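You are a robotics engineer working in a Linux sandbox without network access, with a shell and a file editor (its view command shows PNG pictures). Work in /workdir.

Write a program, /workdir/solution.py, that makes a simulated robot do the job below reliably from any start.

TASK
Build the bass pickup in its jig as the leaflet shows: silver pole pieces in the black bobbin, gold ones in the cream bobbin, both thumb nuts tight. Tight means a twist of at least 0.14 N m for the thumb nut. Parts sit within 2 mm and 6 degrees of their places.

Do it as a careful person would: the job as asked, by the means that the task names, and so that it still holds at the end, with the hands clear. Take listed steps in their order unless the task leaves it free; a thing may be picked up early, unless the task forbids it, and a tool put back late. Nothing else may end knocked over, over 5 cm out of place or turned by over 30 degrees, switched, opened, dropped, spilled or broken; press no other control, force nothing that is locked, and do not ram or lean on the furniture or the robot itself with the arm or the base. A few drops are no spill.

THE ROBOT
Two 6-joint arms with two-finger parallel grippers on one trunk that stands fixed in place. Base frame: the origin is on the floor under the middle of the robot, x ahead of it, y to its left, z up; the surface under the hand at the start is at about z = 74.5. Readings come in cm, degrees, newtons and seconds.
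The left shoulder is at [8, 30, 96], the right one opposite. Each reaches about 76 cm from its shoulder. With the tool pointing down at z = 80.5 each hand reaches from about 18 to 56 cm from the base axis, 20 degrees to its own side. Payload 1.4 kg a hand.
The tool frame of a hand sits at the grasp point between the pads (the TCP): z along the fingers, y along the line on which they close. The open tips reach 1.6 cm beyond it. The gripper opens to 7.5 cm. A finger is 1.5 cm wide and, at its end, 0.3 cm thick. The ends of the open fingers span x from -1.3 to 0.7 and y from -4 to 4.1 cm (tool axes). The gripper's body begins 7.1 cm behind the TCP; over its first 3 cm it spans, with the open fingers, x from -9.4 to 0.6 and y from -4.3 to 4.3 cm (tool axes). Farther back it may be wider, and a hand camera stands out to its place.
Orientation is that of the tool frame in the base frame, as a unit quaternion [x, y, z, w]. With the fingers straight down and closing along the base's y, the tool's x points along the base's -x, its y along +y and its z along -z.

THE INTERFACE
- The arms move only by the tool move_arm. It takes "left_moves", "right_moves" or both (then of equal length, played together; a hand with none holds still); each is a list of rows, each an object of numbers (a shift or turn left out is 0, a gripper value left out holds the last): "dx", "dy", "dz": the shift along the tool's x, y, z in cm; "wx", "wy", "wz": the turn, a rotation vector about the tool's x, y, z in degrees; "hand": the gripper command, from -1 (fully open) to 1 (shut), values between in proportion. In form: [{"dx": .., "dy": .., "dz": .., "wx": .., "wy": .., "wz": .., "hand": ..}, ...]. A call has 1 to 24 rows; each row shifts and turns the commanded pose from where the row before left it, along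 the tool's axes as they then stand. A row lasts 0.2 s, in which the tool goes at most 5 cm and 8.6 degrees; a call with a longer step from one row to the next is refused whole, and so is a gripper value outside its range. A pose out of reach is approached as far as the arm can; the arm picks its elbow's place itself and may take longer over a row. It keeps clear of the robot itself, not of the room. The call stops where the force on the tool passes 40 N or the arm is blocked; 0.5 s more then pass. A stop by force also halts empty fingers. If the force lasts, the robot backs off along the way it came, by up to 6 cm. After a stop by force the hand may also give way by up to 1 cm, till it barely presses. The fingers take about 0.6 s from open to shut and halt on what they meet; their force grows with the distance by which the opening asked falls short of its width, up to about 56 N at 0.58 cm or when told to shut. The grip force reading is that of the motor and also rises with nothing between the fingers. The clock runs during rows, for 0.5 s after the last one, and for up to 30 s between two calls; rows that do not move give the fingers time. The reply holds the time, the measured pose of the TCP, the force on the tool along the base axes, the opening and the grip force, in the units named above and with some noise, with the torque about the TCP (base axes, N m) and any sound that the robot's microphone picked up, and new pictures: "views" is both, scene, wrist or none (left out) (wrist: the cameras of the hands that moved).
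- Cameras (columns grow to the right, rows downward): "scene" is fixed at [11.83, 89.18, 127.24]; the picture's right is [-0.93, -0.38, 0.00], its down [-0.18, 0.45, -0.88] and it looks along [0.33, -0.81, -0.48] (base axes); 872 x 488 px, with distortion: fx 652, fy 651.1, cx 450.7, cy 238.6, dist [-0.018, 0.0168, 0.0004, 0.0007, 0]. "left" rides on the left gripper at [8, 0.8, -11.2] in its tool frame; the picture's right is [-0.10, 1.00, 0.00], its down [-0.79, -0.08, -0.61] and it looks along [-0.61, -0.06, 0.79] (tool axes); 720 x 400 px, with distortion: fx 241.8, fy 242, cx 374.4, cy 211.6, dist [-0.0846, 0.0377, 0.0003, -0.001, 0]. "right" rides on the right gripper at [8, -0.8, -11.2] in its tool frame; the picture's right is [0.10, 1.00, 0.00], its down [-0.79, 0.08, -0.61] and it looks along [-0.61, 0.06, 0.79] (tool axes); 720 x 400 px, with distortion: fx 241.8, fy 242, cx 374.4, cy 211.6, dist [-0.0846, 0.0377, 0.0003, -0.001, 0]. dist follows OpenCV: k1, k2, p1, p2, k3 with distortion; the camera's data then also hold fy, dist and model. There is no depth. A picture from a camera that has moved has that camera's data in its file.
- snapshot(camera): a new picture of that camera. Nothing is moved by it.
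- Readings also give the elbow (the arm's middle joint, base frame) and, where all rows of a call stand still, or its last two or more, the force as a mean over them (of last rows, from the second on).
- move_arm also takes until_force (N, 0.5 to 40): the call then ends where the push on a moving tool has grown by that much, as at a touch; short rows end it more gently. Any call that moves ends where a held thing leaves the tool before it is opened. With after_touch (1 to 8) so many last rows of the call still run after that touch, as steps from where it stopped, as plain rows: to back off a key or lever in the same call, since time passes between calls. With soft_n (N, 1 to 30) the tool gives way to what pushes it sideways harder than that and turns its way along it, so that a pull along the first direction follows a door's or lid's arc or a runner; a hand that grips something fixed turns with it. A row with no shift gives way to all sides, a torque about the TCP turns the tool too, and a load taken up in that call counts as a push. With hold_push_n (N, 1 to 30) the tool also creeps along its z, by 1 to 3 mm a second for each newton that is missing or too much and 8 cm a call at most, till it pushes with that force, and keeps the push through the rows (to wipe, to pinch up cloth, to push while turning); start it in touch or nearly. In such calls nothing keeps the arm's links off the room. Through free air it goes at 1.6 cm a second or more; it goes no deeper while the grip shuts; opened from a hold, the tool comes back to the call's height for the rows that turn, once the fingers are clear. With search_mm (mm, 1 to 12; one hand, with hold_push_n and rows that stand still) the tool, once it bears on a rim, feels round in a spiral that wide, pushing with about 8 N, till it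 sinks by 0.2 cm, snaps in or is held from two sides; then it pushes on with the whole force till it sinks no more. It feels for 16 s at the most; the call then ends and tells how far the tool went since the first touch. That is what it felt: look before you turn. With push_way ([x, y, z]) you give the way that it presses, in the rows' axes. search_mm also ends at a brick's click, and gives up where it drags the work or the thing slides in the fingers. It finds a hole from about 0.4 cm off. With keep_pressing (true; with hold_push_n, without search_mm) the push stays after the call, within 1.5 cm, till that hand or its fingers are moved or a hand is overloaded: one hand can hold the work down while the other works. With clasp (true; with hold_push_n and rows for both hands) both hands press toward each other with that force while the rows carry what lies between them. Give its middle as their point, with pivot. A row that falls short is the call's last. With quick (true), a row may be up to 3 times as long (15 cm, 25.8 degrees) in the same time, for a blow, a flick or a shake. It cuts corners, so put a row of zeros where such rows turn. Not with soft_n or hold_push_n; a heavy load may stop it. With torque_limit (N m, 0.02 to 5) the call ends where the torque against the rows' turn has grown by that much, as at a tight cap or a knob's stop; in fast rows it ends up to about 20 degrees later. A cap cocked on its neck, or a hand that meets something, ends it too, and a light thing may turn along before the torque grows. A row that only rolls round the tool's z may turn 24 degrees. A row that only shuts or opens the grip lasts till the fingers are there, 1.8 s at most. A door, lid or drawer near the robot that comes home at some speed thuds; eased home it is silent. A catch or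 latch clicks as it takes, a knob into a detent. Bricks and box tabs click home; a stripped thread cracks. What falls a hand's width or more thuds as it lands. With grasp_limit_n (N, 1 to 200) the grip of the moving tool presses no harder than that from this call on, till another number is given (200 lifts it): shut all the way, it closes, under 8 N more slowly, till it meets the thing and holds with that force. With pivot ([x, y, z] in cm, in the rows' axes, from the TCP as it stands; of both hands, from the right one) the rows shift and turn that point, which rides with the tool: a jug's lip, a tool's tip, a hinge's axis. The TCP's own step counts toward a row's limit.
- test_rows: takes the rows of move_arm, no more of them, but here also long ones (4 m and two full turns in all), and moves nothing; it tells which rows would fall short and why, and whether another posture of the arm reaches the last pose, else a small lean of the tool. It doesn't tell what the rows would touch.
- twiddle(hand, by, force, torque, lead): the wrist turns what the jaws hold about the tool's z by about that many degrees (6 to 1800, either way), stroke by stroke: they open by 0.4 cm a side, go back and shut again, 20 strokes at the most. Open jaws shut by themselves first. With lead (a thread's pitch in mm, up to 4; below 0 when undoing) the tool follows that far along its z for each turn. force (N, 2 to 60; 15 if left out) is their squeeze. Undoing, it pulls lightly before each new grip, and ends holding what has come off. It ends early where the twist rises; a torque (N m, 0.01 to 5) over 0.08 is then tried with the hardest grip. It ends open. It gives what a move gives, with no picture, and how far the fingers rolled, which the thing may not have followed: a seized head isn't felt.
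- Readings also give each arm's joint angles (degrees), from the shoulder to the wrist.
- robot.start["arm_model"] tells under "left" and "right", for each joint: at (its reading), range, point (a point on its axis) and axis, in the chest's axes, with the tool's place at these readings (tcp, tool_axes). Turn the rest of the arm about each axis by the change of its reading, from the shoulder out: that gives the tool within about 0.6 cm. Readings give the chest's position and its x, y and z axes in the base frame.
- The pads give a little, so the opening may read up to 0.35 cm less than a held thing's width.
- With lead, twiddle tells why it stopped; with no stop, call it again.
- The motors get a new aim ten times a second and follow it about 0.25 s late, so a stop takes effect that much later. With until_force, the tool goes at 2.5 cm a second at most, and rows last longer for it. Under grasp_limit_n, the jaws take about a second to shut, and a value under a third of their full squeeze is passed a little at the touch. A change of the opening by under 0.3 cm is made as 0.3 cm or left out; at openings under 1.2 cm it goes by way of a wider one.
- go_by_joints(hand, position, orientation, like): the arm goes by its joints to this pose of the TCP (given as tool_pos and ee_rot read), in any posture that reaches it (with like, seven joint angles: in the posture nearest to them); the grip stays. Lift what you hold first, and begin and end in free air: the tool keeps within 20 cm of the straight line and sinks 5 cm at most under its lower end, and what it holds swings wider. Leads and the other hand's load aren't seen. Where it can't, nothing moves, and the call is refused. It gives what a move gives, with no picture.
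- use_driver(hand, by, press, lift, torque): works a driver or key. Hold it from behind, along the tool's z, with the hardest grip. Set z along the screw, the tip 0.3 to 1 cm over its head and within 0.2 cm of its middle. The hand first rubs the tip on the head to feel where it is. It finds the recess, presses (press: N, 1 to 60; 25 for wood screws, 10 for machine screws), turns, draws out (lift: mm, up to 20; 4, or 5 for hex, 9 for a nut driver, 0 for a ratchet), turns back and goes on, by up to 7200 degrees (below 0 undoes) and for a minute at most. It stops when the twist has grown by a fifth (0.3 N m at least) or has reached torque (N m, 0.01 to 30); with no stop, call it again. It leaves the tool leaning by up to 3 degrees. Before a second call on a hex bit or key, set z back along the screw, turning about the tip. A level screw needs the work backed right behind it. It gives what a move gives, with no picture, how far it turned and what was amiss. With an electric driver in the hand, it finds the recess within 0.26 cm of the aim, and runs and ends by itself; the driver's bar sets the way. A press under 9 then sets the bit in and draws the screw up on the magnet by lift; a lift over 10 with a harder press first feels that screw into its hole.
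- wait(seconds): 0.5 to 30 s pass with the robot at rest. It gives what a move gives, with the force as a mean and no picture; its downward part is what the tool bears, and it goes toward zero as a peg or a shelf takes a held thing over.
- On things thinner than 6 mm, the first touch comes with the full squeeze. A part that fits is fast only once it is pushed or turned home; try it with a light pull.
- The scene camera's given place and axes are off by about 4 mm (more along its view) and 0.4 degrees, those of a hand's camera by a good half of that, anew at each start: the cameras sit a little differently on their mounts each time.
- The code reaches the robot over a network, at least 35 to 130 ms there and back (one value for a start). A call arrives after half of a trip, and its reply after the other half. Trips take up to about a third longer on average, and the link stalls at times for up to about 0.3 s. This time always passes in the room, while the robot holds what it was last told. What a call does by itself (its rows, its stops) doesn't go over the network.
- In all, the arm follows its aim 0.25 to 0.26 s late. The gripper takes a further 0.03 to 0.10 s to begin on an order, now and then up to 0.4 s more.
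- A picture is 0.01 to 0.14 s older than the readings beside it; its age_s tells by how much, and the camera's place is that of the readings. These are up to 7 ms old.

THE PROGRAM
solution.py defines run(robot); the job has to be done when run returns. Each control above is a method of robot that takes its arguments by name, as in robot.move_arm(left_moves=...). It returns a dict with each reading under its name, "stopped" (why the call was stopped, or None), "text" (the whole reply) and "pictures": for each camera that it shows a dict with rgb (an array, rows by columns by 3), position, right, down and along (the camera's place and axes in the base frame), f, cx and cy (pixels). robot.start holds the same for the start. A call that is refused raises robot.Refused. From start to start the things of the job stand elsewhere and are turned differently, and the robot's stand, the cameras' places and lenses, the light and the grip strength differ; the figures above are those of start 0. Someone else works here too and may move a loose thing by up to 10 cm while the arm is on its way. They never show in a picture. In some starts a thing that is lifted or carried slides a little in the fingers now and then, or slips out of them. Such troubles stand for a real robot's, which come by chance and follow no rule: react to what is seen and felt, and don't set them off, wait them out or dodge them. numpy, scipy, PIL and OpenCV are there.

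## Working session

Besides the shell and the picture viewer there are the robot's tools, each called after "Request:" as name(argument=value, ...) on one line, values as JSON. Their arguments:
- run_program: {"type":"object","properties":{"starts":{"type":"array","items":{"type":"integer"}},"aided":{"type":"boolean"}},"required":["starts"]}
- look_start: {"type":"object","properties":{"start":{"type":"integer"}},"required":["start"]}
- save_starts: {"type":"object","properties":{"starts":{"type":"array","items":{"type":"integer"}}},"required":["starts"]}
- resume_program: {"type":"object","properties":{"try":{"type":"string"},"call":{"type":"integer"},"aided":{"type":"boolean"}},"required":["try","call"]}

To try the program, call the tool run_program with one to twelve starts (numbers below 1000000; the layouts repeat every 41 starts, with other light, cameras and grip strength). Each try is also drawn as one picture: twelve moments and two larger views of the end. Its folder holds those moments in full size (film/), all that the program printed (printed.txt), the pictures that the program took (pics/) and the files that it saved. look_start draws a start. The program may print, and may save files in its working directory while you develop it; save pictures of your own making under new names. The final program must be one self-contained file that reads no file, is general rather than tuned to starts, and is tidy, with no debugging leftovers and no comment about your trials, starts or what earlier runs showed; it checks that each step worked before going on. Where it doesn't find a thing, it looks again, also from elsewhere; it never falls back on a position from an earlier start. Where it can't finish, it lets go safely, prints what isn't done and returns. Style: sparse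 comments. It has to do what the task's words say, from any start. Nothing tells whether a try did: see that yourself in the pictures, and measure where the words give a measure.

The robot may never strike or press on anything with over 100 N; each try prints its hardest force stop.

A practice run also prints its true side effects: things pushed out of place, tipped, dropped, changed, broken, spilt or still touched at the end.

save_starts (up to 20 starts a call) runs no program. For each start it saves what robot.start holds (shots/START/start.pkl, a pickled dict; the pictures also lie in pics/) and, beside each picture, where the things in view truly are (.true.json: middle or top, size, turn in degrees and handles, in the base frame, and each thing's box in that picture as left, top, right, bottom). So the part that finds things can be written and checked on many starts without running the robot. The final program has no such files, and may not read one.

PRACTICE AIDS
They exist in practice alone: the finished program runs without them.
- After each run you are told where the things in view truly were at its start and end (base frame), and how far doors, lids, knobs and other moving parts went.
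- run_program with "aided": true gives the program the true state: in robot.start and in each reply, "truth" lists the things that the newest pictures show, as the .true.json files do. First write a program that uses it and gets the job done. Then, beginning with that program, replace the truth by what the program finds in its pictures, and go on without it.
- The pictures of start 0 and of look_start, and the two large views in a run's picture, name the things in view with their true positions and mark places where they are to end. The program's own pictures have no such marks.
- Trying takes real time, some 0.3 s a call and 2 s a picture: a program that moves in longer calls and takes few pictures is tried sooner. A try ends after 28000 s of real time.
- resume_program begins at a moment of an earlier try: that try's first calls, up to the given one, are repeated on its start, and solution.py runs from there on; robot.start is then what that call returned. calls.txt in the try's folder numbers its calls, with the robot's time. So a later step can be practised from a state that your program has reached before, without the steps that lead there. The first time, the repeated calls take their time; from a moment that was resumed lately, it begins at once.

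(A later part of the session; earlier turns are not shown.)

Request:
run_program(starts=[25,6,4,29,33,23], aided=true)

```text
start 25: the program ran to its end; ended at 331 s after 160 calls; force stops 0; side effects: none; picture: runs/059_start25/film.png
truly, at the start (base frame, cm): wound bobbin middle [51.5, 35.0, 75.1], turned 38.0 degrees; pole piece middle [53.1, 20.7, 76.5], turned 93.0 degrees; pole piece middle [49.8, -7.1, 75.0], turned -87.0 degrees; pole piece middle [50.1, 20.8, 75.6], turned -61.0 degrees; pole piece middle [43.9, 24.8, 75.6], turned -94.0 degrees; wound bobbin middle [72.7, 9.8, 76.0], turned 47.0 degrees; pole piece middle [52.2, -31.8, 75.6], turned 51.0 degrees; pole piece middle [50.1, -20.7, 75.6], turned 165.0 degrees; pole piece middle [49.8, -10.9, 75.0], turned -88.0 degrees; pole piece middle [51.7, 6.4, 76.5], turned -154.0 degrees; bass pickup cover middle [70.4, -16.2, 76.4], turned 93.0 degrees; thumb nut middle [64.4, -22.8, 76.5], turned 98.0 degrees; thumb nut middle [64.0, -27.4, 76.5], turned -128.0 degrees; pickup baseplate middle [64.5, 0.0, 78.2], turned -90.0 degrees; pickup kit board middle [64.5, 0.0, 76.1], turned -90.0 degrees
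truly, at the end (base frame, cm): wound bobbin middle [51.5, 35.0, 75.1], turned 38.0 degrees; pole piece middle [53.1, 20.7, 76.5], turned 93.0 degrees; pole piece middle [49.8, -7.1, 75.0], turned -87.0 degrees; pole piece middle [50.1, 20.8, 75.6], turned -61.0 degrees; pole piece middle [43.9, 24.8, 75.6], turned -94.0 degrees; wound bobbin middle [71.0, 11.2, 76.0], turned 77.0 degrees; pole piece middle [52.2, -31.8, 75.6], turned 51.0 degrees; pole piece middle [50.1, -20.7, 75.6], turned 165.0 degrees; pole piece middle [49.8, -10.9, 75.0], turned -88.0 degrees; pole piece middle [51.7, 6.4, 76.5], turned -154.0 degrees; bass pickup cover middle [73.4, -22.4, 76.4], turned 91.0 degrees; thumb nut middle [64.2, -22.8, 76.5], turned 179.0 degrees; thumb nut middle [63.9, -27.3, 76.5], turned 150.0 degrees; pickup baseplate middle [64.5, 0.0, 78.2], turned -90.0 degrees; pickup kit board middle [64.5, 0.0, 76.1], turned -90.0 degrees; pickup leaflet middle [91.8, 5.6, 87.8], turned -95.0 degrees
truly, parts that move: piano eighth octave c key slides from 0 (shut) to 10 (open) mm: -0 at the start, -0 to -0 on the way, -0 at the end

start 6: the program ran to its end; ended at 373 s after 167 calls; force stops 0; side effects: none; picture: runs/059_start6/film.png
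truly, at the start (base frame, cm): wound bobbin middle [43.8, 5.2, 75.7], turned 175.0 degrees; pole piece middle [47.0, 27.2, 76.5], turned 167.0 degrees; pole piece middle [45.2, -9.8, 75.6], turned -80.0 degrees; pole piece middle [42.5, 34.3, 75.6], turned -60.0 degrees; pole piece middle [41.4, 12.7, 75.6], turned 146.0 degrees; wound bobbin middle [71.2, 3.6, 76.0], turned -72.0 degrees; pole piece middle [49.5, -8.7, 76.5], turned 141.0 degrees; pole piece middle [48.6, -25.2, 76.5], turned -89.0 degrees; pole piece middle [45.1, -31.5, 75.6], turned -53.0 degrees; pole piece middle [47.3, 16.4, 76.5], turned -179.0 degrees; bass pickup cover middle [70.0, -20.5, 76.4], turned -3.0 degrees; thumb nut middle [56.8, -18.9, 76.5], turned 32.0 degrees; thumb nut middle [50.0, -35.5, 75.6], turned -127.0 degrees; pickup baseplate middle [59.5, 0.0, 78.2], turned -90.0 degrees; pickup kit board middle [59.5, 0.0, 76.1], turned -90.0 degrees
truly, at the end (base frame, cm): wound bobbin middle [43.8, 5.2, 75.7], turned 175.0 degrees; pole piece middle [47.0, 27.2, 76.5], turned 167.0 degrees; pole piece middle [45.2, -9.8, 75.6], turned -80.0 degrees; pole piece middle [42.5, 34.3, 75.6], turned -60.0 degrees; pole piece middle [41.4, 12.7, 75.6], turned 146.0 degrees; wound bobbin middle [67.9, 6.2, 76.0], turned -71.0 degrees; pole piece middle [49.5, -8.7, 76.5], turned 141.0 degrees; pole piece middle [48.6, -25.2, 76.5], turned -89.0 degrees; pole piece middle [45.1, -31.5, 75.6], turned -53.0 degrees; pole piece middle [47.3, 16.4, 76.5], turned -179.0 degrees; bass pickup cover middle [70.0, -20.5, 76.4], turned -3.0 degrees; thumb nut middle [56.8, -18.6, 76.4], turned 80.0 degrees; thumb nut middle [50.0, -35.5, 75.6], turned -127.0 degrees; pickup baseplate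 middle [59.5, 0.0, 78.2], turned -90.0 degrees; pickup kit board middle [59.5, 0.0, 76.1], turned -90.0 degrees; pickup leaflet middle [88.2, -5.4, 87.8], turned -90.0 degrees
truly, parts that move: piano eighth octave c key slides from 0 (shut) to 10 (open) mm: -0 at the start, -0 to -0 on the way, -0 at the end

start 4: the program ran to its end; ended at 346 s after 180 calls; force stops 0; side effects: none; picture: runs/059_start4/film.png
truly, at the start (base frame, cm): wound bobbin middle [36.9, 18.5, 75.1], turned 74.0 degrees; pole piece middle [50.1, 17.6, 76.5], turned 116.0 degrees; pole piece middle [50.0, -9.8, 76.5], turned -54.0 degrees; pole piece middle [50.9, 35.0, 76.5], turned 107.0 degrees; pole piece middle [48.5, 39.3, 75.6], turned -161.0 degrees; wound bobbin middle [74.9, 14.6, 75.1], turned -91.0 degrees; pole piece middle [47.6, -25.0, 76.5], turned 12.0 degrees; pole piece middle [49.8, -19.5, 76.5], turned 112.0 degrees; pole piece middle [47.3, -11.6, 76.5], turned 25.0 degrees; pole piece middle [56.4, 15.9, 76.5], turned -161.0 degrees; bass pickup cover middle [68.4, -10.0, 76.4], turned 172.0 degrees; thumb nut middle [43.7, 4.0, 75.6], turned -26.0 degrees; thumb nut middle [57.2, -15.4, 76.5], turned -52.0 degrees; pickup baseplate middle [59.5, 5.0, 78.2], turned -90.0 degrees; pickup kit board middle [59.5, 5.0, 76.1], turned -90.0 degrees
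truly, at the end (base frame, cm): wound bobbin middle [36.9, 18.5, 75.1], turned 74.0 degrees; pole piece middle [50.1, 17.6, 76.5], turned 116.0 degrees; pole piece middle [50.0, -9.8, 76.5], turned -54.0 degrees; pole piece middle [50.9, 35.0, 76.5], turned 107.0 degrees; pole piece middle [48.5, 39.3, 75.6], turned -161.0 degrees; wound bobbin middle [73.5, 40.2, 75.1], turned -127.0 degrees; pole piece middle [47.6, -25.0, 76.5], turned 12.0 degrees; pole piece middle [49.8, -19.5, 76.5], turned 112.0 degrees; pole piece middle [47.3, -11.6, 76.5], turned 25.0 degrees; pole piece middle [56.4, 15.9, 76.5], turned -161.0 degrees; bass pickup cover middle [66.3, -13.8, 76.4], turned 156.0 degrees; thumb nut middle [43.7, 4.0, 75.6], turned -26.0 degrees; thumb nut middle [57.1, -15.6, 76.5], turned -142.0 degrees; yellow band t-shirt middle [61.2, 55.8, 78.0], its own corners (two of the hem, then the upper outer ends) [[65.4, 58.4, 74.6], [61.5, 54.7, 74.6], [49.9, 58.5, 74.6], [58.2, 59.4, 74.6]], the middle of its top edge [58.0, 57.9, 80.3], 16% lying open; pickup baseplate middle [59.5, 5.0, 78.2], turned -90.0 degrees; pickup kit board middle [59.5, 5.0, 76.1], turned -90.0 degrees
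truly, parts that move: piano eighth octave c key slides from 0 (shut) to 10 (open) mm: -0 at the start, -0 to -0 on the way, -0 at the end

start 29: the program ran to its end; ended at 220 s after 112 calls; force stops 0; side effects: none; picture: runs/059_start29/film.png
truly, at the start (base frame, cm): wound bobbin middle [46.1, 8.1, 75.1], turned 24.0 degrees; pole piece middle [59.0, 28.6, 75.6], turned 162.0 degrees; pole piece middle [42.2, -17.3, 75.6], turned -63.0 degrees; pole piece middle [54.6, 30.3, 75.6], turned 48.0 degrees; pole piece middle [54.6, 4.1, 76.5], turned 154.0 degrees; wound bobbin middle [78.8, 12.7, 75.8], turned -97.0 degrees; pole piece middle [49.8, -35.9, 75.0], turned -79.0 degrees; pole piece middle [52.3, -11.3, 76.5], turned 49.0 degrees; pole piece middle [40.8, -12.6, 75.6], turned -131.0 degrees; pole piece middle [51.1, 22.8, 76.5], turned 21.0 degrees; bass pickup cover middle [76.4, -22.5, 76.4], turned -72.0 degrees; thumb nut middle [64.3, -26.7, 76.5], turned 76.0 degrees; thumb nut middle [53.9, -5.5, 76.5], turned -39.0 degrees; pickup baseplate middle [64.5, -5.0, 78.2], turned -90.0 degrees; pickup kit board middle [64.5, -5.0, 76.1], turned -90.0 degrees
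truly, at the end (base frame, cm): wound bobbin middle [46.1, 8.1, 75.1], turned 24.0 degrees; pole piece middle [59.0, 28.6, 75.6], turned 162.0 degrees; pole piece middle [42.2, -17.3, 75.6], turned -63.0 degrees; pole piece middle [54.6, 30.3, 75.6], turned 48.0 degrees; pole piece middle [54.6, 4.1, 76.5], turned 154.0 degrees; wound bobbin middle [78.8, 12.7, 75.8], turned -97.0 degrees; pole piece middle [49.8, -35.9, 75.0], turned -79.0 degrees; pole piece middle [52.3, -11.3, 76.5], turned 49.0 degrees; pole piece middle [40.8, -12.6, 75.6], turned -131.0 degrees; pole piece middle [51.1, 22.8, 76.5], turned 21.0 degrees; bass pickup cover middle [73.8, -23.2, 76.4], turned -71.0 degrees; thumb nut middle [64.3, -26.7, 76.5], turned 76.0 degrees; thumb nut middle [53.9, -5.5, 76.5], turned -39.0 degrees; pickup baseplate middle [64.5, -5.0, 78.2], turned -90.0 degrees; pickup kit board middle [64.5, -5.0, 76.1], turned -90.0 degrees; pickup leaflet middle [93.0, -5.0, 87.8], turned -90.0 degrees
truly, parts that move: piano eighth octave c key slides from 0 (shut) to 10 (open) mm: -0 at the start, -0 to -0 on the way, -0 at the end

start 33: the program ran to its end; ended at 335 s after 162 calls; force stops 0; side effects: none; picture: runs/059_start33/film.png
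truly, at the start (base frame, cm): wound bobbin middle [46.7, 7.6, 76.0], turned 24.0 degrees; pole piece middle [49.4, 29.1, 76.5], turned 80.0 degrees; pole piece middle [37.6, -19.7, 75.6], turned 108.0 degrees; pole piece middle [46.8, 18.4, 76.5], turned 21.0 degrees; pole piece middle [42.0, 19.4, 75.6], turned -164.0 degrees; wound bobbin middle [74.2, 13.3, 75.7], turned 84.0 degrees; pole piece middle [48.5, -16.1, 76.5], turned 175.0 degrees; pole piece middle [48.5, -12.8, 76.5], turned 62.0 degrees; pole piece middle [45.9, -32.0, 75.6], turned -79.0 degrees; pole piece middle [48.9, 21.0, 76.5], turned 112.0 degrees; bass pickup cover middle [71.9, -4.9, 76.4], turned -102.0 degrees; thumb nut middle [45.4, -2.6, 75.8], turned 123.0 degrees; thumb nut middle [48.2, 0.1, 76.5], turned -89.0 degrees; pickup baseplate middle [59.5, 0.0, 78.2], turned -90.0 degrees; pickup kit board middle [59.5, 0.0, 76.1], turned -90.0 degrees
truly, at the end (base frame, cm): wound bobbin middle [46.7, 7.6, 76.0], turned 24.0 degrees; pole piece middle [37.6, -19.7, 75.6], turned 108.0 degrees; pole piece middle [42.0, 19.4, 75.6], turned -164.0 degrees; wound bobbin middle [74.2, 13.3, 75.7], turned 85.0 degrees; pole piece middle [48.5, -16.1, 76.5], turned 175.0 degrees; pole piece middle [48.5, -12.8, 76.5], turned 62.0 degrees; pole piece middle [45.9, -32.0, 75.6], turned -79.0 degrees; bass pickup cover middle [69.4, -8.6, 76.4], turned -99.0 degrees; thumb nut middle [45.4, -2.6, 75.8], turned 124.0 degrees; thumb nut middle [48.5, 0.1, 76.5], turned -3.0 degrees; pickup baseplate middle [59.5, 0.0, 78.2], turned -90.0 degrees; pickup kit board middle [59.5, 0.0, 76.1], turned -90.0 degrees; pickup leaflet middle [88.0, 0.0, 87.8], turned -90.0 degrees; yellow band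 t-shirt middle [61.2, 50.8, 78.0], its own corners (two of the hem, then the upper outer ends) [[65.4, 53.4, 74.6], [61.5, 49.7, 74.6], [49.9, 53.5, 74.6], [58.2, 54.4, 74.6]], the middle of its top edge [58.0, 52.9, 80.3], 16% lying open
truly, parts that move: piano eighth octave c key slides from 0 (shut) to 10 (open) mm: -0 at the start, -0 to -0 on the way, -0 at the end

start 23: the program ran to its end; ended at 315 s after 152 calls; force stops 0; side effects: none; picture: runs/059_start23/film.png
truly, at the start (base frame, cm): wound bobbin middle [48.0, 37.0, 75.9], turned 93.0 degrees; pole piece middle [50.4, 21.7, 76.5], turned -156.0 degrees; pole piece middle [46.7, -21.2, 76.5], turned 156.0 degrees; pole piece middle [42.7, 27.3, 75.6], turned -21.0 degrees; pole piece middle [50.5, 13.0, 76.5], turned -146.0 degrees; wound bobbin middle [75.0, 8.4, 75.1], turned 87.0 degrees; pole piece middle [40.9, -2.7, 75.6], turned -8.0 degrees; pole piece middle [49.8, -3.6, 76.5], turned -85.0 degrees; pole piece middle [46.8, -16.5, 76.5], turned -73.0 degrees; pole piece middle [50.5, 9.3, 76.5], turned 17.0 degrees; bass pickup cover middle [67.1, -16.8, 76.4], turned -112.0 degrees; thumb nut middle [51.3, 0.4, 76.5], turned -127.0 degrees; thumb nut middle [58.8, -13.3, 76.5], turned -162.0 degrees; pickup baseplate middle [59.5, 5.0, 78.2], turned -90.0 degrees; pickup kit board middle [59.5, 5.0, 76.1], turned -90.0 degrees
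truly, at the end (base frame, cm): wound bobbin middle [48.0, 37.0, 75.9], turned 93.0 degrees; pole piece middle [50.4, 21.7, 76.5], turned -156.0 degrees; pole piece middle [46.7, -21.2, 76.5], turned 156.0 degrees; pole piece middle [42.7, 27.3, 75.6], turned -21.0 degrees; pole piece middle [50.5, 13.0, 76.5], turned -146.0 degrees; wound bobbin middle [73.3, 40.4, 75.1], turned 57.0 degrees; pole piece middle [40.9, -2.7, 75.6], turned -8.0 degrees; pole piece middle [49.8, -3.6, 76.5], turned -85.0 degrees; pole piece middle [46.8, -16.5, 76.5], turned -73.0 degrees; pole piece middle [50.5, 9.3, 76.5], turned 17.0 degrees; bass pickup cover middle [67.1, -16.8, 76.4], turned -112.0 degrees; thumb nut middle [51.3, 0.4, 76.5], turned -131.0 degrees; thumb nut middle [58.8, -13.3, 76.5], turned -166.0 degrees; yellow band t-shirt middle [61.2, 55.8, 78.0], its own corners (two of the hem, then the upper outer ends) [[65.4, 58.4, 74.6], [61.5, 54.7, 74.6], [49.9, 58.5, 74.6], [58.2, 59.4, 74.6]], the middle of its top edge [58.0, 57.9, 80.3], 16% lying open; pickup baseplate middle [59.5, 5.0, 78.2], turned -90.0 degrees; pickup kit board middle [59.5, 5.0, 76.1], turned -90.0 degrees
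truly, parts that move: piano eighth octave c key slides from 0 (shut) to 10 (open) mm: -0 at the start, -0 to -0 on the way, -0 at the end
```

```bash
cd /workdir; ./lg 059 "push|Trying|^hard|Error|!!|^\[" 165
```

```text
== 059_start23
hard 14.0
push bobbin [15.55  3.44 -0.2 ] yaw -5 gain 13.7 left [14.62 25.41 -0.28] 2 [-0.28  0.78 -0.56] [-1.07 21.97] 1.0
  push from [-0.51 -0.89 -0.19  0.26 -0.19  0.69] [-21.41  84.17  35.86   3.07   4.39 -66.9 ] TRUE[-0.05 -0.04 -0.1 ] t0 y-3 #61
  push to [-0.15 -1.19 -0.61  0.35 -0.58  0.44] [  0.36  68.96  68.96 -13.82 -13.81 -79.6 ] TRUE[ 0.48 -1.01 -0.02] t0 y-6 #64
hard 14.0
push bobbin [15.16 24.38 -0.2 ] yaw -6 gain 4.4 left [15.12 33.24 -0.27] 7 [-0.    0.79 -0.62] [1.03 9.54] 0.0
  push from [-0.    0.51 -0.04 -0.14 -0.   -0.13] [-10.54  73.59  60.06  -5.02   5.38 -85.9 ] TRUE[-0.16  0.02 -0.1 ] t0 y-6 #76
  push to [ 0.03  0.12 -0.3   0.16 -0.45 -0.03] [ -0.76  74.69  58.02  -4.49  -2.29 -92.1 ] TRUE[ 0.88 -0.44 -0.03] t0 y-5 #78
hard 14.0
push bobbin [16.06 32.85 -0.22] yaw -6 gain -1.3 left [15.59 35.07 -0.31] -29 [-0.41 -0.72 -0.56] [-1.58  2.55] 1.0
  push from [ 0.11 -0.09 -0.1   0.1  -0.04  0.12] [ 3.21 72.81 58.38 -5.31 17.9  72.3 ] TRUE[-0.06  0.15 -0.08] t0 y-4 #90
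  push to [-0.46 -1.4  -0.22  0.46 -0.24  0.62] [  5.94  69.31  65.93 -10.98  15.11  71.1 ] TRUE[ 0.21 -1.27  0.01] t0 y-7 #91
hard 14.0
push bobbin [15.93 33.84 -0.24] yaw -8 gain -0.4 left [16.   36.21 -0.32] -15 [-0.27 -0.74 -0.62] [-0.44  3.04] 0.0
  push from [-0.03 -0.37  0.12  0.07  0.06  0.05] [ 1.17 74.78 53.77  1.48 18.09 84.6 ] TRUE[-0.13 -0.04 -0.06] t0 y-7 #103
  push to [-0.03 -0.61 -0.47  0.31 -0.39  0.33] [ 4.11 74.08 55.01  0.01 15.4  82.3 ] TRUE[-0.2  -0.61  0.02] t0 y-6 #104
hard 14.0
push bobbin [15.95 35.71 -0.23] yaw -7 gain 16.5 left [ 3.47 33.01 -0.3 ] -84 [-0.28 -0.78 -0.56] [-15.    -0.18] 1.0
  push from [ 0.05 -0.18 -0.19  0.09 -0.06  0.26] [ 5.74 72.3  60.92 -7.48 17.51 82.1 ] TRUE[-0.15 -0.11 -0.07] t0 y-6 #116
  push to [-0.01 -0.22  0.    0.17 -0.08  0.01] [  7.6   48.82 115.86 -39.01  16.1   81.1 ] TRUE[11.83  2.49  0.  ] t0 y-13 #118
hard 14.0
push bobbin [15.44 35.54 -0.24] yaw -14 gain 13.2 left [ 3.22 34.34 -0.3 ] 90 [-0.28 -0.78 -0.56] [-14.41   1.57] 1.0
  push from [ 0.17 -0.06  0.05  0.07  0.03  0.31] [ 5.7  70.14 65.43 -9.68 17.8  82.2 ] TRUE[-0.14 -0.04 -0.06] t0 y-13 #130
  push to [ 0.05 -0.13  0.14  0.08 -0.06 -0.06] [  9.97  48.93 116.06 -39.58  14.29  79.7 ] TRUE[11.48  1.06  0.  ] t0 y-20 #132
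hard 14.0
push bobbin [14.94 35.47 -0.26] yaw -20 gain 9.2 left [-2.6  34.43 -0.31] 87 [-0.39 -0.68 -0.62] [-19.42   1.81] 1.0
  push from [-0.02 -0.29  0.03  0.01  0.01  0.28] [ 6.04 69.52 61.84 -1.58 16.61 73.29] TRUE[-0.14 -0.07 -0.04] t0 y-19 #144
  push to [ 0.07  0.31 -0.06  0.16  0.03  0.02] [ 12.19  40.57 127.   -37.91  11.89  69.  ] TRUE[-8.9  -2.43  0.81] t10 y3 #147
hard 14.0
push bobbin [ 16.27 -24.82  -0.28] yaw -33 gain -inf
[]
== 059_start25
hard 14.0
push bobbin [8.26 9.86 0.69] yaw -42 gain 7.8 left [-0.23 24.39  0.67] 22 [-0.28  0.78 -0.56] [-9.48 14.71] 1.0
  push from [-0.14 -0.28  0.07  0.27  0.06  0.23] [-15.75  71.31  60.82  -8.19 -17.29 -81.7 ] TRUE[ 0.04 -0.06 -0.09] t0 y-43 #60
  push to [-0.18  0.18 -0.34  0.06 -0.45 -0.15] [ -0.56  51.03 105.19 -27.8  -29.61 -91.7 ] TRUE[  8.33 -14.39  -0.07] t0 y-40 #62
hard 14.0
push bobbin [8.11 9.99 0.66] yaw -40 gain 6.6 left [-0.31 13.14  0.64] 63 [-0.28  0.78 -0.56] [-12.8    2.27] 1.0
  push from [ 0.05 -0.54  0.    0.21 -0.01  0.32] [-14.34  72.6   58.    -6.8  -17.21 -81.8 ] TRUE[-0.01  0.01 -0.06] t0 y-40 #74
  push to [-0.28  0.23 -0.44 -0.15 -0.03 -0.13] [-15.48  49.99 109.12 -34.7  -16.7  -80.9 ] TRUE[ 8.21 -3.14 -0.04] t0 y-38 #76
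hard 14.0
push bobbin [ 7.98 10.05  0.67] yaw -37 gain 4.5 left [ 5.79 10.67  0.66] 2 [-0.14 -0.82 -0.56] [-4.03  2.21] 0.0
  push from [ 0.1  -0.12 -0.09 -0.04 -0.12 -0.06] [-11.4   81.58  41.82  -0.88  -3.61  77.9 ] TRUE[-0.08 -0.05 -0.07] t0 y-38 #88
  push to [-0.24 -1.06 -0.16  0.31 -0.14  0.67] [ -9.89  68.49  68.66 -15.57  -5.11  77.1 ] TRUE[ 1.91 -0.27 -0.06] t0 y-32 #89
hard 14.0
push bobbin [ 7.75 10.43  0.64] yaw -32 gain 3.6 left [-1.51 24.63  0.63] 26 [-0.28  0.78 -0.56] [-10.17  14.24] 1.0
  push from [-0.15 -0.51 -0.09  0.13 -0.11  0.37] [-15.21  68.9   65.91 -11.1  -17.3  -81.8 ] TRUE[-0.05 -0.03 -0.04] t0 y-32 #102
  push to [-0.06  0.25 -0.15 -0.06 -0.07 -0.24] [  0.01  49.2  109.76 -30.41 -29.49 -91.8 ] TRUE[-11.49  10.37  -0.93] t0 y-52 #104
hard 14.0
push bobbin [ 7.55 10.61  0.66] yaw -29 gain 2.2 left [-0.23 14.58  0.63] 61 [-0.27 -0.74 -0.62] [-11.66   2.86] 1.0
  push from [ 0.05 -0.48 -0.04  0.24 -0.05  0.46] [-14.31  70.38  58.64  -0.97  15.3   82.79] TRUE[-0.05 -0.01 -0.06] t0 y-29 #116
  push to [ 0.11  0.1  -0.22 -0.07 -0.14 -0.19] [-14.59  48.8  106.52 -26.49  15.3   82.9 ] TRUE[ 7.63 -3.88 -0.03] t0 y-26 #118
hard 14.0
push bobbin [ 7.43 10.69  0.66] yaw -26 gain -0.5 left [ 5.91 10.8   0.65] 13 [-0.14 -0.82 -0.56] [-4.38  1.38] 0.0
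  push from [-0.04 -0.1  -0.18  0.1  -0.22  0.29] [-15.48  76.73  50.73  -2.78  17.51  92.9 ] TRUE[-0.03  0.01 -0.06] t0 y-26 #130
  push to [-0.27 -0.92  0.14  0.37 -0.21  0.58] [-15.33  65.4   74.94 -16.48  17.59  93.  ] TRUE[ 0.99  0.   -0.05] t0 y-20 #131
hard 14.0
push bobbin [ 6.99 10.85  0.64] yaw -19 gain 3.2 left [-1.32 24.71  0.62] 25 [-0.51  0.6  -0.62] [-9.02 13.82] 1.0
  push from [-0.36 -0.75  0.1   0.21 -0.1   0.55] [-14.81  68.65  59.9   -0.91 -16.7  -62.8 ] TRUE[-0.09 -0.05 -0.04] t0 y-20 #143
  push to [-0.18  0.45 -0.2   0.   -0.15 -0.27] [ -0.33  48.77 101.91 -17.89 -27.71 -73.3 ] TRUE[-11.68  10.29  -0.92] t0 y-52 #145
hard 14.0
push bobbin [ 6.72 11.1   0.66] yaw -15 gain 2.2 left [-0.19 15.17  0.61] 59 [-0.51  0.6  -0.62] [-10.12   2.78] 1.0
  push from [-0.24 -0.48  0.17  0.26  0.01  0.52] [-13.01  67.89  61.2   -1.1  -16.7  -62.9 ] TRUE[-0.02 -0.   -0.06] t0 y-17 #157
  push to [ 0.09 -0.06 -0.42 -0.11 -0.22 -0.07] [-12.63  48.51 103.42 -23.19 -17.21 -63.6 ] TRUE[ 6.69 -3.97 -0.01] t0 y-13 #159
[]
== 059_start29
hard 14.0
push cover [ 11.93 -17.52   0.99] yaw 18 gain 9.8 right [  2.26 -30.83   0.98] -14 [-0.28 -0.78 -0.56] [-11.27 -12.73] 1.0
  push from [-0.08 -0.49 -0.18  0.15 -0.1   0.25] [ 3.14 70.72 60.3  -6.9  16.61 78.9 ] TRUE[-0.03  0.02  0.01] t0 y19 #58
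  push to [-0.01  0.02 -0.02  0.07  0.15  0.04] [-12.39  51.56 100.68 -23.41  29.01  89.3 ] TRUE[ 9.44 13.13  0.02] t0 y18 #60
hard 14.0
push cover [ 11.75 -17.67   0.98] yaw 17 gain 10.0 right [  1.25 -15.23   0.97] 50 [-0.28 -0.78 -0.56] [-11.46   1.  ] 1.0
  push from [-0.07 -0.05 -0.    0.04 -0.06  0.31] [  7.72  66.95  67.74 -10.18  16.6   79.1 ] TRUE[-0.05 -0.03  0.02] t0 y18 #72
  push to [-0.2  -0.29 -0.03  0.21  0.    0.03] [ 11.12  48.97 108.59 -33.61  13.71  76.9 ] TRUE[10.15 -2.47  0.03] t0 y19 #74
hard 14.0
push cover [ 11.45 -17.66   0.99] yaw 18 gain 11.8 right [  6.98 -20.61   0.98] 8 [-0.16 -0.89 -0.44] [-4.88 -3.61] 0.0
  push from [-0.07 -0.44 -0.08  0.16 -0.07  0.27] [ 6.9  87.62 34.59 -6.41 17.4  86.1 ] TRUE[-0.05 -0.04  0.01] t0 y19 #87
  push to [ 0.03 -1.46  0.35  0.55  0.33  0.89] [  3.81  71.67  68.3  -24.69  20.5   87.8 ] TRUE[3.52 2.31 0.02] t0 y18 #88
hard 5.055630472965781
push cover [ 10.12 -18.16   0.99] yaw 18 gain 4.7 right [  4.29 -18.44   0.99] 29 [-0.14  0.82 -0.56] [-6.57  0.07] 0.0
  push from [-0.1   0.37 -0.11 -0.02 -0.08 -0.31] [  7.88  80.17  42.69   2.2  -18.11 -95.7 ] TRUE[-0.02 -0.04  0.01] t0 y18 #100
  push to [ 0.32 -1.   -0.33  0.5  -0.12  0.6 ] [  8.85  62.99  78.11 -17.09 -18.99 -96.6 ] TRUE[5.01 0.24 0.01] t0 y19 #101
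hard 4.182036217593095
hard 14.0
push bobbin [16.2  17.37 -0.25] yaw -2 gain -inf
[]
== 059_start33
hard 14.0
push cover [12.43 -4.92  1.  ] yaw -12 gain 10.6 right [  3.45 -21.63   0.97] -5 [-0.53 -0.64 -0.56] [ -8.66 -16.91] 1.0
  push from [ 0.21 -0.37 -0.12  0.15 -0.03  0.34] [18.66 69.1  60.53 -2.58 16.49 63.7 ] TRUE[-0.03  0.02 -0.  ] t0 y-12 #52
  push to [-0.25 -0.03  0.05 -0.03  0.28 -0.09] [  1.32  48.12 104.67 -20.11  30.    75.8 ] TRUE[ 8.55 16.03  0.03] t0 y-11 #55
hard 14.0
push cover [12.08 -5.48  0.99] yaw -11 gain 6.4 right [  3.65 -21.92   0.96] -4 [-0.53 -0.64 -0.56] [ -8.13 -16.62] 1.0
  push from [ 0.02 -0.26 -0.03  0.1  -0.02  0.33] [18.4  67.78 63.18 -3.71 16.4  63.9 ] TRUE[ 0.02 -0.02  0.01] t0 y-11 #67
  push to [-0.28 -0.24  0.19  0.05  0.29  0.07] [  1.01  48.3  104.02 -19.79  30.01  75.9 ] TRUE[ 8.05 15.82  0.04] t0 y-11 #70
hard 14.0
push cover [11.76 -6.02  1.  ] yaw -10 gain 7.1 right [  2.19 -13.28   0.97] -68 [-0.28 -0.78 -0.56] [-12.45  -6.41] 1.0
  push from [ 0.06 -0.47 -0.    0.12 -0.03  0.35] [17.58 70.62 60.37 -4.12 15.79 83.4 ] TRUE[ 0.04 -0.08  0.  ] t0 y-11 #82
  push to [-0.02 -0.28 -0.04  0.07  0.27  0.06] [ 14.4   47.41 112.1  -31.6   18.3   85.3 ] TRUE[9.11 6.98 0.03] t0 y-13 #84
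hard 14.0
push cover [11.37 -6.28  1.  ] yaw -13 gain 7.7 right [ 11.39 -14.63   0.96] 11 [-0.28 -0.78 -0.56] [-2.09 -9.37] 0.0
  push from [-0.14  0.33  0.02 -0.07 -0.17 -0.24] [24.75 82.6  36.01  8.81 15.41 82.8 ] TRUE[-0.07 -0.02  0.  ] t0 y-13 #99
  push to [ 0.54 -1.27  0.65  0.16  0.71  0.66] [16.79 66.02 69.8  -8.3  22.2  88.  ] TRUE[-0.29  7.23  0.04] t0 y-12 #101
hard 14.0
push cover [11.17 -7.39  0.99] yaw -12 gain 9.8 right [  3.47 -21.95   0.97] -5 [-0.51 -0.6  -0.62] [ -7.4  -14.75] 1.0
  push from [-0.07 -0.06  0.02  0.03 -0.01  0.27] [21.99 66.87 62.1   0.8  -4.   49.2 ] TRUE[ 0.03 -0.01  0.01] t0 y-12 #113
  push to [-0.02  0.04  0.2   0.11  0.32  0.08] [  7.6   46.97 104.37 -20.87   7.39  58.19] TRUE[ 7.43 14.05  0.03] t0 y-11 #115
hard 14.0
push cover [10.95 -7.88  0.99] yaw -11 gain 11.7 right [  8.24 -16.42   0.97] -5 [-0.28  0.78 -0.56] [-3.28 -9.01] 0.0
  push from [ 0.32 -0.91  0.07  0.26  0.07  0.38] [ 19.74  82.52  36.1    5.69   1.6  -66.9 ] TRUE[-0.05 -0.02  0.01] t0 y-11 #127
  push to [ 0.45 -1.01  0.3   0.23  0.49  0.48] [ 11.82  65.49  71.89 -12.51   8.4  -62.5 ] TRUE[2.36 7.72 0.03] t0 y-10 #129
hard 14.0
push cover [10.62 -8.69  1.  ] yaw -10 gain 9.7 right [ 8.22 -9.25  0.96] -7 [-0.3  -0.81 -0.5 ] [-3.05 -0.31] 0.0
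  push from [-0.15  0.29 -0.04 -0.13 -0.05 -0.15] [16.5  80.66 44.02 -0.88 18.   83.3 ] TRUE[-0.02 -0.01 -0.  ] t0 y-10 #141
  push to [ 0.2  -1.37 -0.09  0.44 -0.12  0.84] [ 16.97  71.21  63.22 -12.29  17.59  83.1 ] TRUE[1.98 0.45 0.04] t0 y-10 #142
hard 14.0
push cover [10.29 -8.74  0.99] yaw -10 gain 9.6 right [ 8.26 -8.02  0.97] 1 [-0.3  -0.81 -0.5 ] [-2.76  1.35] 0.0
  push from [ 0.    0.17 -0.08 -0.07 -0.06 -0.15] [16.5  76.2  52.88 -5.41 17.7  83.  ] TRUE[-0.09 -0.06  0.01] t0 y-10 #154
  push to [-0.05 -0.99 -0.36  0.46 -0.08  0.66] [ 18.61  70.07  64.9  -12.7   15.5   81.9 ] TRUE[ 1.64 -0.58  0.03] t0 y-9 #155
hard 14.0
[]
== 059_start4
hard 6.145270239828827
push cover [  8.86 -14.99   1.  ] yaw 82 gain 7.3 right [  4.17 -19.64   0.98] 36 [-0.31 -0.84 -0.44] [-4.3  -8.54] 0.0
  push from [ 0.19 -0.63  0.02  0.21  0.06  0.43] [ 19.1   75.62  57.75 -17.02  17.5   79.1 ] TRUE[ 0.04 -0.01 -0.  ] t0 y82 #58
  push to [ 0.21 -1.69  0.54  0.37  0.6   0.84] [ 11.63  62.55  86.33 -32.    24.42  83.3 ] TRUE[4.03 3.24 0.02] t0 y77 #60
hard 5.291825611517661
push cover [  8.2  -16.38   0.99] yaw 77 gain 6.6 right [  3.51 -19.97   0.99] 28 [-0.14 -0.78 -0.62] [-5.04 -8.13] 0.0
  push from [-0.02  0.22 -0.03 -0.04 -0.08 -0.09] [18.23 74.33 51.83  3.12 15.01 92.2 ] TRUE[ 0.   -0.02  0.01] t0 y77 #72
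  push to [ 0.65 -1.87  0.65  0.49  0.61  0.89] [ 11.27  58.31  84.81 -14.4   20.89  97.1 ] TRUE[3.89 2.17 0.01] t0 y70 #74
hard 4.990696773202896
push cover [  7.41 -17.75   0.99] yaw 70 gain 6.0 right [  3.95 -20.92   0.98] 31 [-0.27  0.74 -0.62] [-3.69 -6.63] 0.0
  push from [-0.11  0.4  -0.06 -0.08 -0.09 -0.15] [ 13.64  69.55  60.86  -2.57   2.39 -68.29] TRUE[-0.01 -0.05  0.01] t0 y70 #86
  push to [ 1.02 -1.54  0.4   0.54  0.58  0.88] [  7.36  58.96  82.31 -15.2    8.08 -64.8 ] TRUE[2.85 2.12 0.02] t0 y66 #87
hard 4.498577620058258
hard 14.0
push bobbin [15.4   9.65 -0.24] yaw -0 gain 10.5 left [15.49 29.65 -0.25] -0 [-0.28  0.78 -0.56] [ 0.09 20.  ] 1.0
  push from [-0.02 -0.4   0.13  0.12  0.04  0.38] [-20.15  83.23  38.4    3.29   6.08 -69.5 ] TRUE[-0.   -0.05 -0.06] t0 y0 #105
  push to [ 0.13 -1.02 -0.35  0.27 -0.44  0.26] [ -0.29  72.59  61.51  -9.09 -10.6  -81.  ] TRUE[ 1.01 -1.05 -0.05] t0 y-10 #108
hard 14.0
push bobbin [16.56 28.68 -0.23] yaw -10 gain -0.8 left [17.06 34.12 -0.26] -4 [-0.    0.83 -0.56] [1.05 6.01] 0.0
  push from [ 0.16  0.42  0.15 -0.15  0.11 -0.21] [ -7.47  76.54  57.78  -8.31   7.32 -88.9 ] TRUE[-0.06 -0.08 -0.07] t0 y-10 #121
  push to [-0.   -0.34 -0.33 -0.   -0.39 -0.05] [ -1.36  78.43  54.11  -7.5    2.   -92.4 ] TRUE[-0.16 -0.62 -0.04] t0 y-1 #122
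hard 14.0
push bobbin [16.96 33.62 -0.21] yaw -1 gain -3.4 left [16.75 35.98 -0.26] -8 [ 0.13  0.73 -0.67] [-0.81  2.96] 0.0
  push from [-0.05 -0.48  0.03  0.13 -0.03  0.41] [ -3.28  83.18  36.62  13.23   6.42 -98.39] TRUE[-0.06 -0.12 -0.09] t0 y-1 #143
  push to [-0.01 -0.05 -0.4   0.07 -0.47 -0.17] [  -0.44   79.82   44.66    8.76    4.07 -100.41] TRUE[ 0.05 -0.68 -0.04] t0 y-3 #144
hard 14.0
push bobbin [16.92 35.44 -0.24] yaw -3 gain 15.6 left [-1.34 33.8  -0.29] 89 [-0.39 -0.68 -0.62] [-20.96   1.27] 1.0
  push from [-0.01 -0.87  0.01  0.23 -0.02  0.63] [ 5.17 80.32 39.04 11.14 17.89 70.69] TRUE[-0.12 -0.14 -0.06] t0 y-3 #157
  push to [ 0.14  0.24  0.02  0.06  0.07 -0.14] [ 10.1   42.6  123.16 -34.91  14.1   67.2 ] TRUE[16.14  1.5  -0.01] t0 y-32 #160
hard 14.0
push bobbin [14.94 35.39 -0.25] yaw -32 gain 17.8 left [-1.98 35.72 -0.29] 82 [-0.28 -0.78 -0.56] [-18.23   3.12] 1.0
  push from [-0.01 -0.37  0.03  0.03  0.01  0.22] [  5.3   68.21  70.23 -11.49  18.9   79.6 ] TRUE[-0.04 -0.09 -0.05] t0 y-31 #172
  push to [ 0.24  0.09 -0.22  0.08 -0.29 -0.03] [ 13.    44.63 127.91 -46.29  12.8   74.7 ] TRUE[15.98 -0.52 -0.01] t0 y-37 #175
hard 0.7127431993617502
[]
== 059_start6
hard 14.0
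push bobbin [11.71  3.62  0.69] yaw 17 gain 12.0 left [-0.09 19.53  0.64] 39 [-0.51  0.6  -0.62] [-12.78  15.38] 1.0
  push from [-0.43 -0.57 -0.03  0.2  -0.16  0.46] [-19.2   67.02  62.84  -4.78 -19.   -63.  ] TRUE[-0.01 -0.02 -0.09] t0 y18 #57
  push to [-0.02  0.2  -0.21 -0.07 -0.25 -0.08] [ -3.94  40.77 118.6  -29.   -30.22 -74.1 ] TRUE[ 11.49 -15.53  -0.04] t0 y20 #60
hard 14.0
push bobbin [11.38  4.08  0.69] yaw 20 gain 10.5 left [7.39 4.63 0.63] -6 [-0.51  0.6  -0.62] [-5.06 -0.23] 0.0
  push from [-0.05 -0.14 -0.05  0.22 -0.11  0.09] [-19.45  83.3   28.98  12.48 -19.59 -63.9 ] TRUE[ 0.02 -0.08 -0.09] t0 y20 #77
  push to [ 0.34 -0.01  0.11  0.04  0.33 -0.2 ] [-21.48  64.01  69.13  -8.08 -17.8  -62.8 ] TRUE[ 3.91 -0.63 -0.03] t0 y20 #79
hard 14.0
push bobbin [11.31  4.1   0.68] yaw 20 gain 7.6 left [-0.16 21.58  0.63] 35 [-0.51  0.6  -0.62] [-12.14  17.13] 1.0
  push from [-0.19 -0.31  0.15  0.09 -0.04  0.36] [-18.83  65.13  66.67  -6.33 -18.6  -63.  ] TRUE[-0.01 -0.1  -0.08] t0 y20 #91
  push to [-0.01  0.88  0.13 -0.36 -0.21 -0.46] [ -1.01  39.07 120.52 -28.4  -31.91 -75.9 ] TRUE[ 11.16 -16.98  -0.03] t0 y22 #94
hard 14.0
push bobbin [10.96  4.63  0.69] yaw 22 gain 6.6 left [6.95 5.07 0.64] -4 [-0.39  0.68 -0.62] [-5.05 -0.37] 0.0
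  push from [ 0.11  0.27  0.07 -0.09  0.06 -0.08] [-19.11  77.66  43.09   5.1  -19.7  -74.  ] TRUE[ 0.04 -0.03 -0.09] t0 y22 #106
  push to [-0.12 -1.09 -0.15  0.46 -0.03  0.51] [-21.33  63.3   72.13 -11.38 -17.91 -72.9 ] TRUE[ 3.45 -0.47 -0.04] t0 y20 #107
hard 14.0
push bobbin [10.4   4.63  0.68] yaw 20 gain 7.0 left [-0.22 20.88  0.64] 35 [-0.51  0.6  -0.62] [-11.28  15.9 ] 1.0
  push from [-0.05 -0.07  0.03  0.04 -0.    0.13] [-18.74  62.74  71.83  -8.79 -18.58 -63.1 ] TRUE[-0.   -0.03 -0.08] t0 y20 #119
  push to [ 0.26  0.7  -0.01 -0.19 -0.09 -0.26] [ -1.99  38.92 120.42 -28.59 -30.99 -75.3 ] TRUE[ 10.32 -15.78  -0.04] t0 y22 #122
hard 14.0
push bobbin [10.09  5.1   0.68] yaw 23 gain 6.7 left [ 0.19 23.02  0.62] 30 [-0.51  0.6  -0.62] [-10.25  17.75] 1.0
  push from [ 0.05 -0.02 -0.03  0.    0.    0.18] [-18.54  61.42  74.32  -9.89 -18.71 -63.1 ] TRUE[ 0.01 -0.   -0.08] t0 y22 #134
  push to [-0.17  0.69 -0.1  -0.18 -0.27 -0.22] [  1.15  39.75 118.5  -26.41 -33.39 -77.4 ] TRUE[  9.61 -17.52  -0.02] t0 y23 #137
hard 14.0
push bobbin [9.8  5.56 0.69] yaw 23 gain 8.8 left [ 8.29 10.42  0.63] 4 [-0.39  0.68 -0.62] [-3.23  5.17] 0.0
  push from [-0.15 -0.1  -0.2   0.12 -0.06 -0.06] [-23.9   80.36  36.88   7.6  -18.1  -72.4 ] TRUE[ 0.   -0.06 -0.09] t0 y23 #152
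  push to [-0.32 -0.54 -0.29  0.13 -0.43  0.23] [-20.35  63.13  71.83  -9.98 -20.69 -74.6 ] TRUE[ 1.21 -4.22 -0.03] t0 y21 #153
hard 14.0
push bobbin [9.49 6.19 0.65] yaw 20 gain 10.9 left [6.76 6.54 0.63] 5 [-0.41  0.72 -0.56] [-3.56 -0.23] 0.0
  push from [ 0.14  0.53  0.05 -0.15 -0.02 -0.27] [-18.19  69.35  64.29 -11.11 -20.69 -72.8 ] TRUE[ 0.01  0.01 -0.05] t0 y21 #165
  push to [ 0.08 -1.23  0.46  0.53  0.34  0.51] [-19.43  61.46  79.98 -21.11 -19.11 -72.3 ] TRUE[ 1.64 -0.34 -0.03] t0 y19 #166
[]
```

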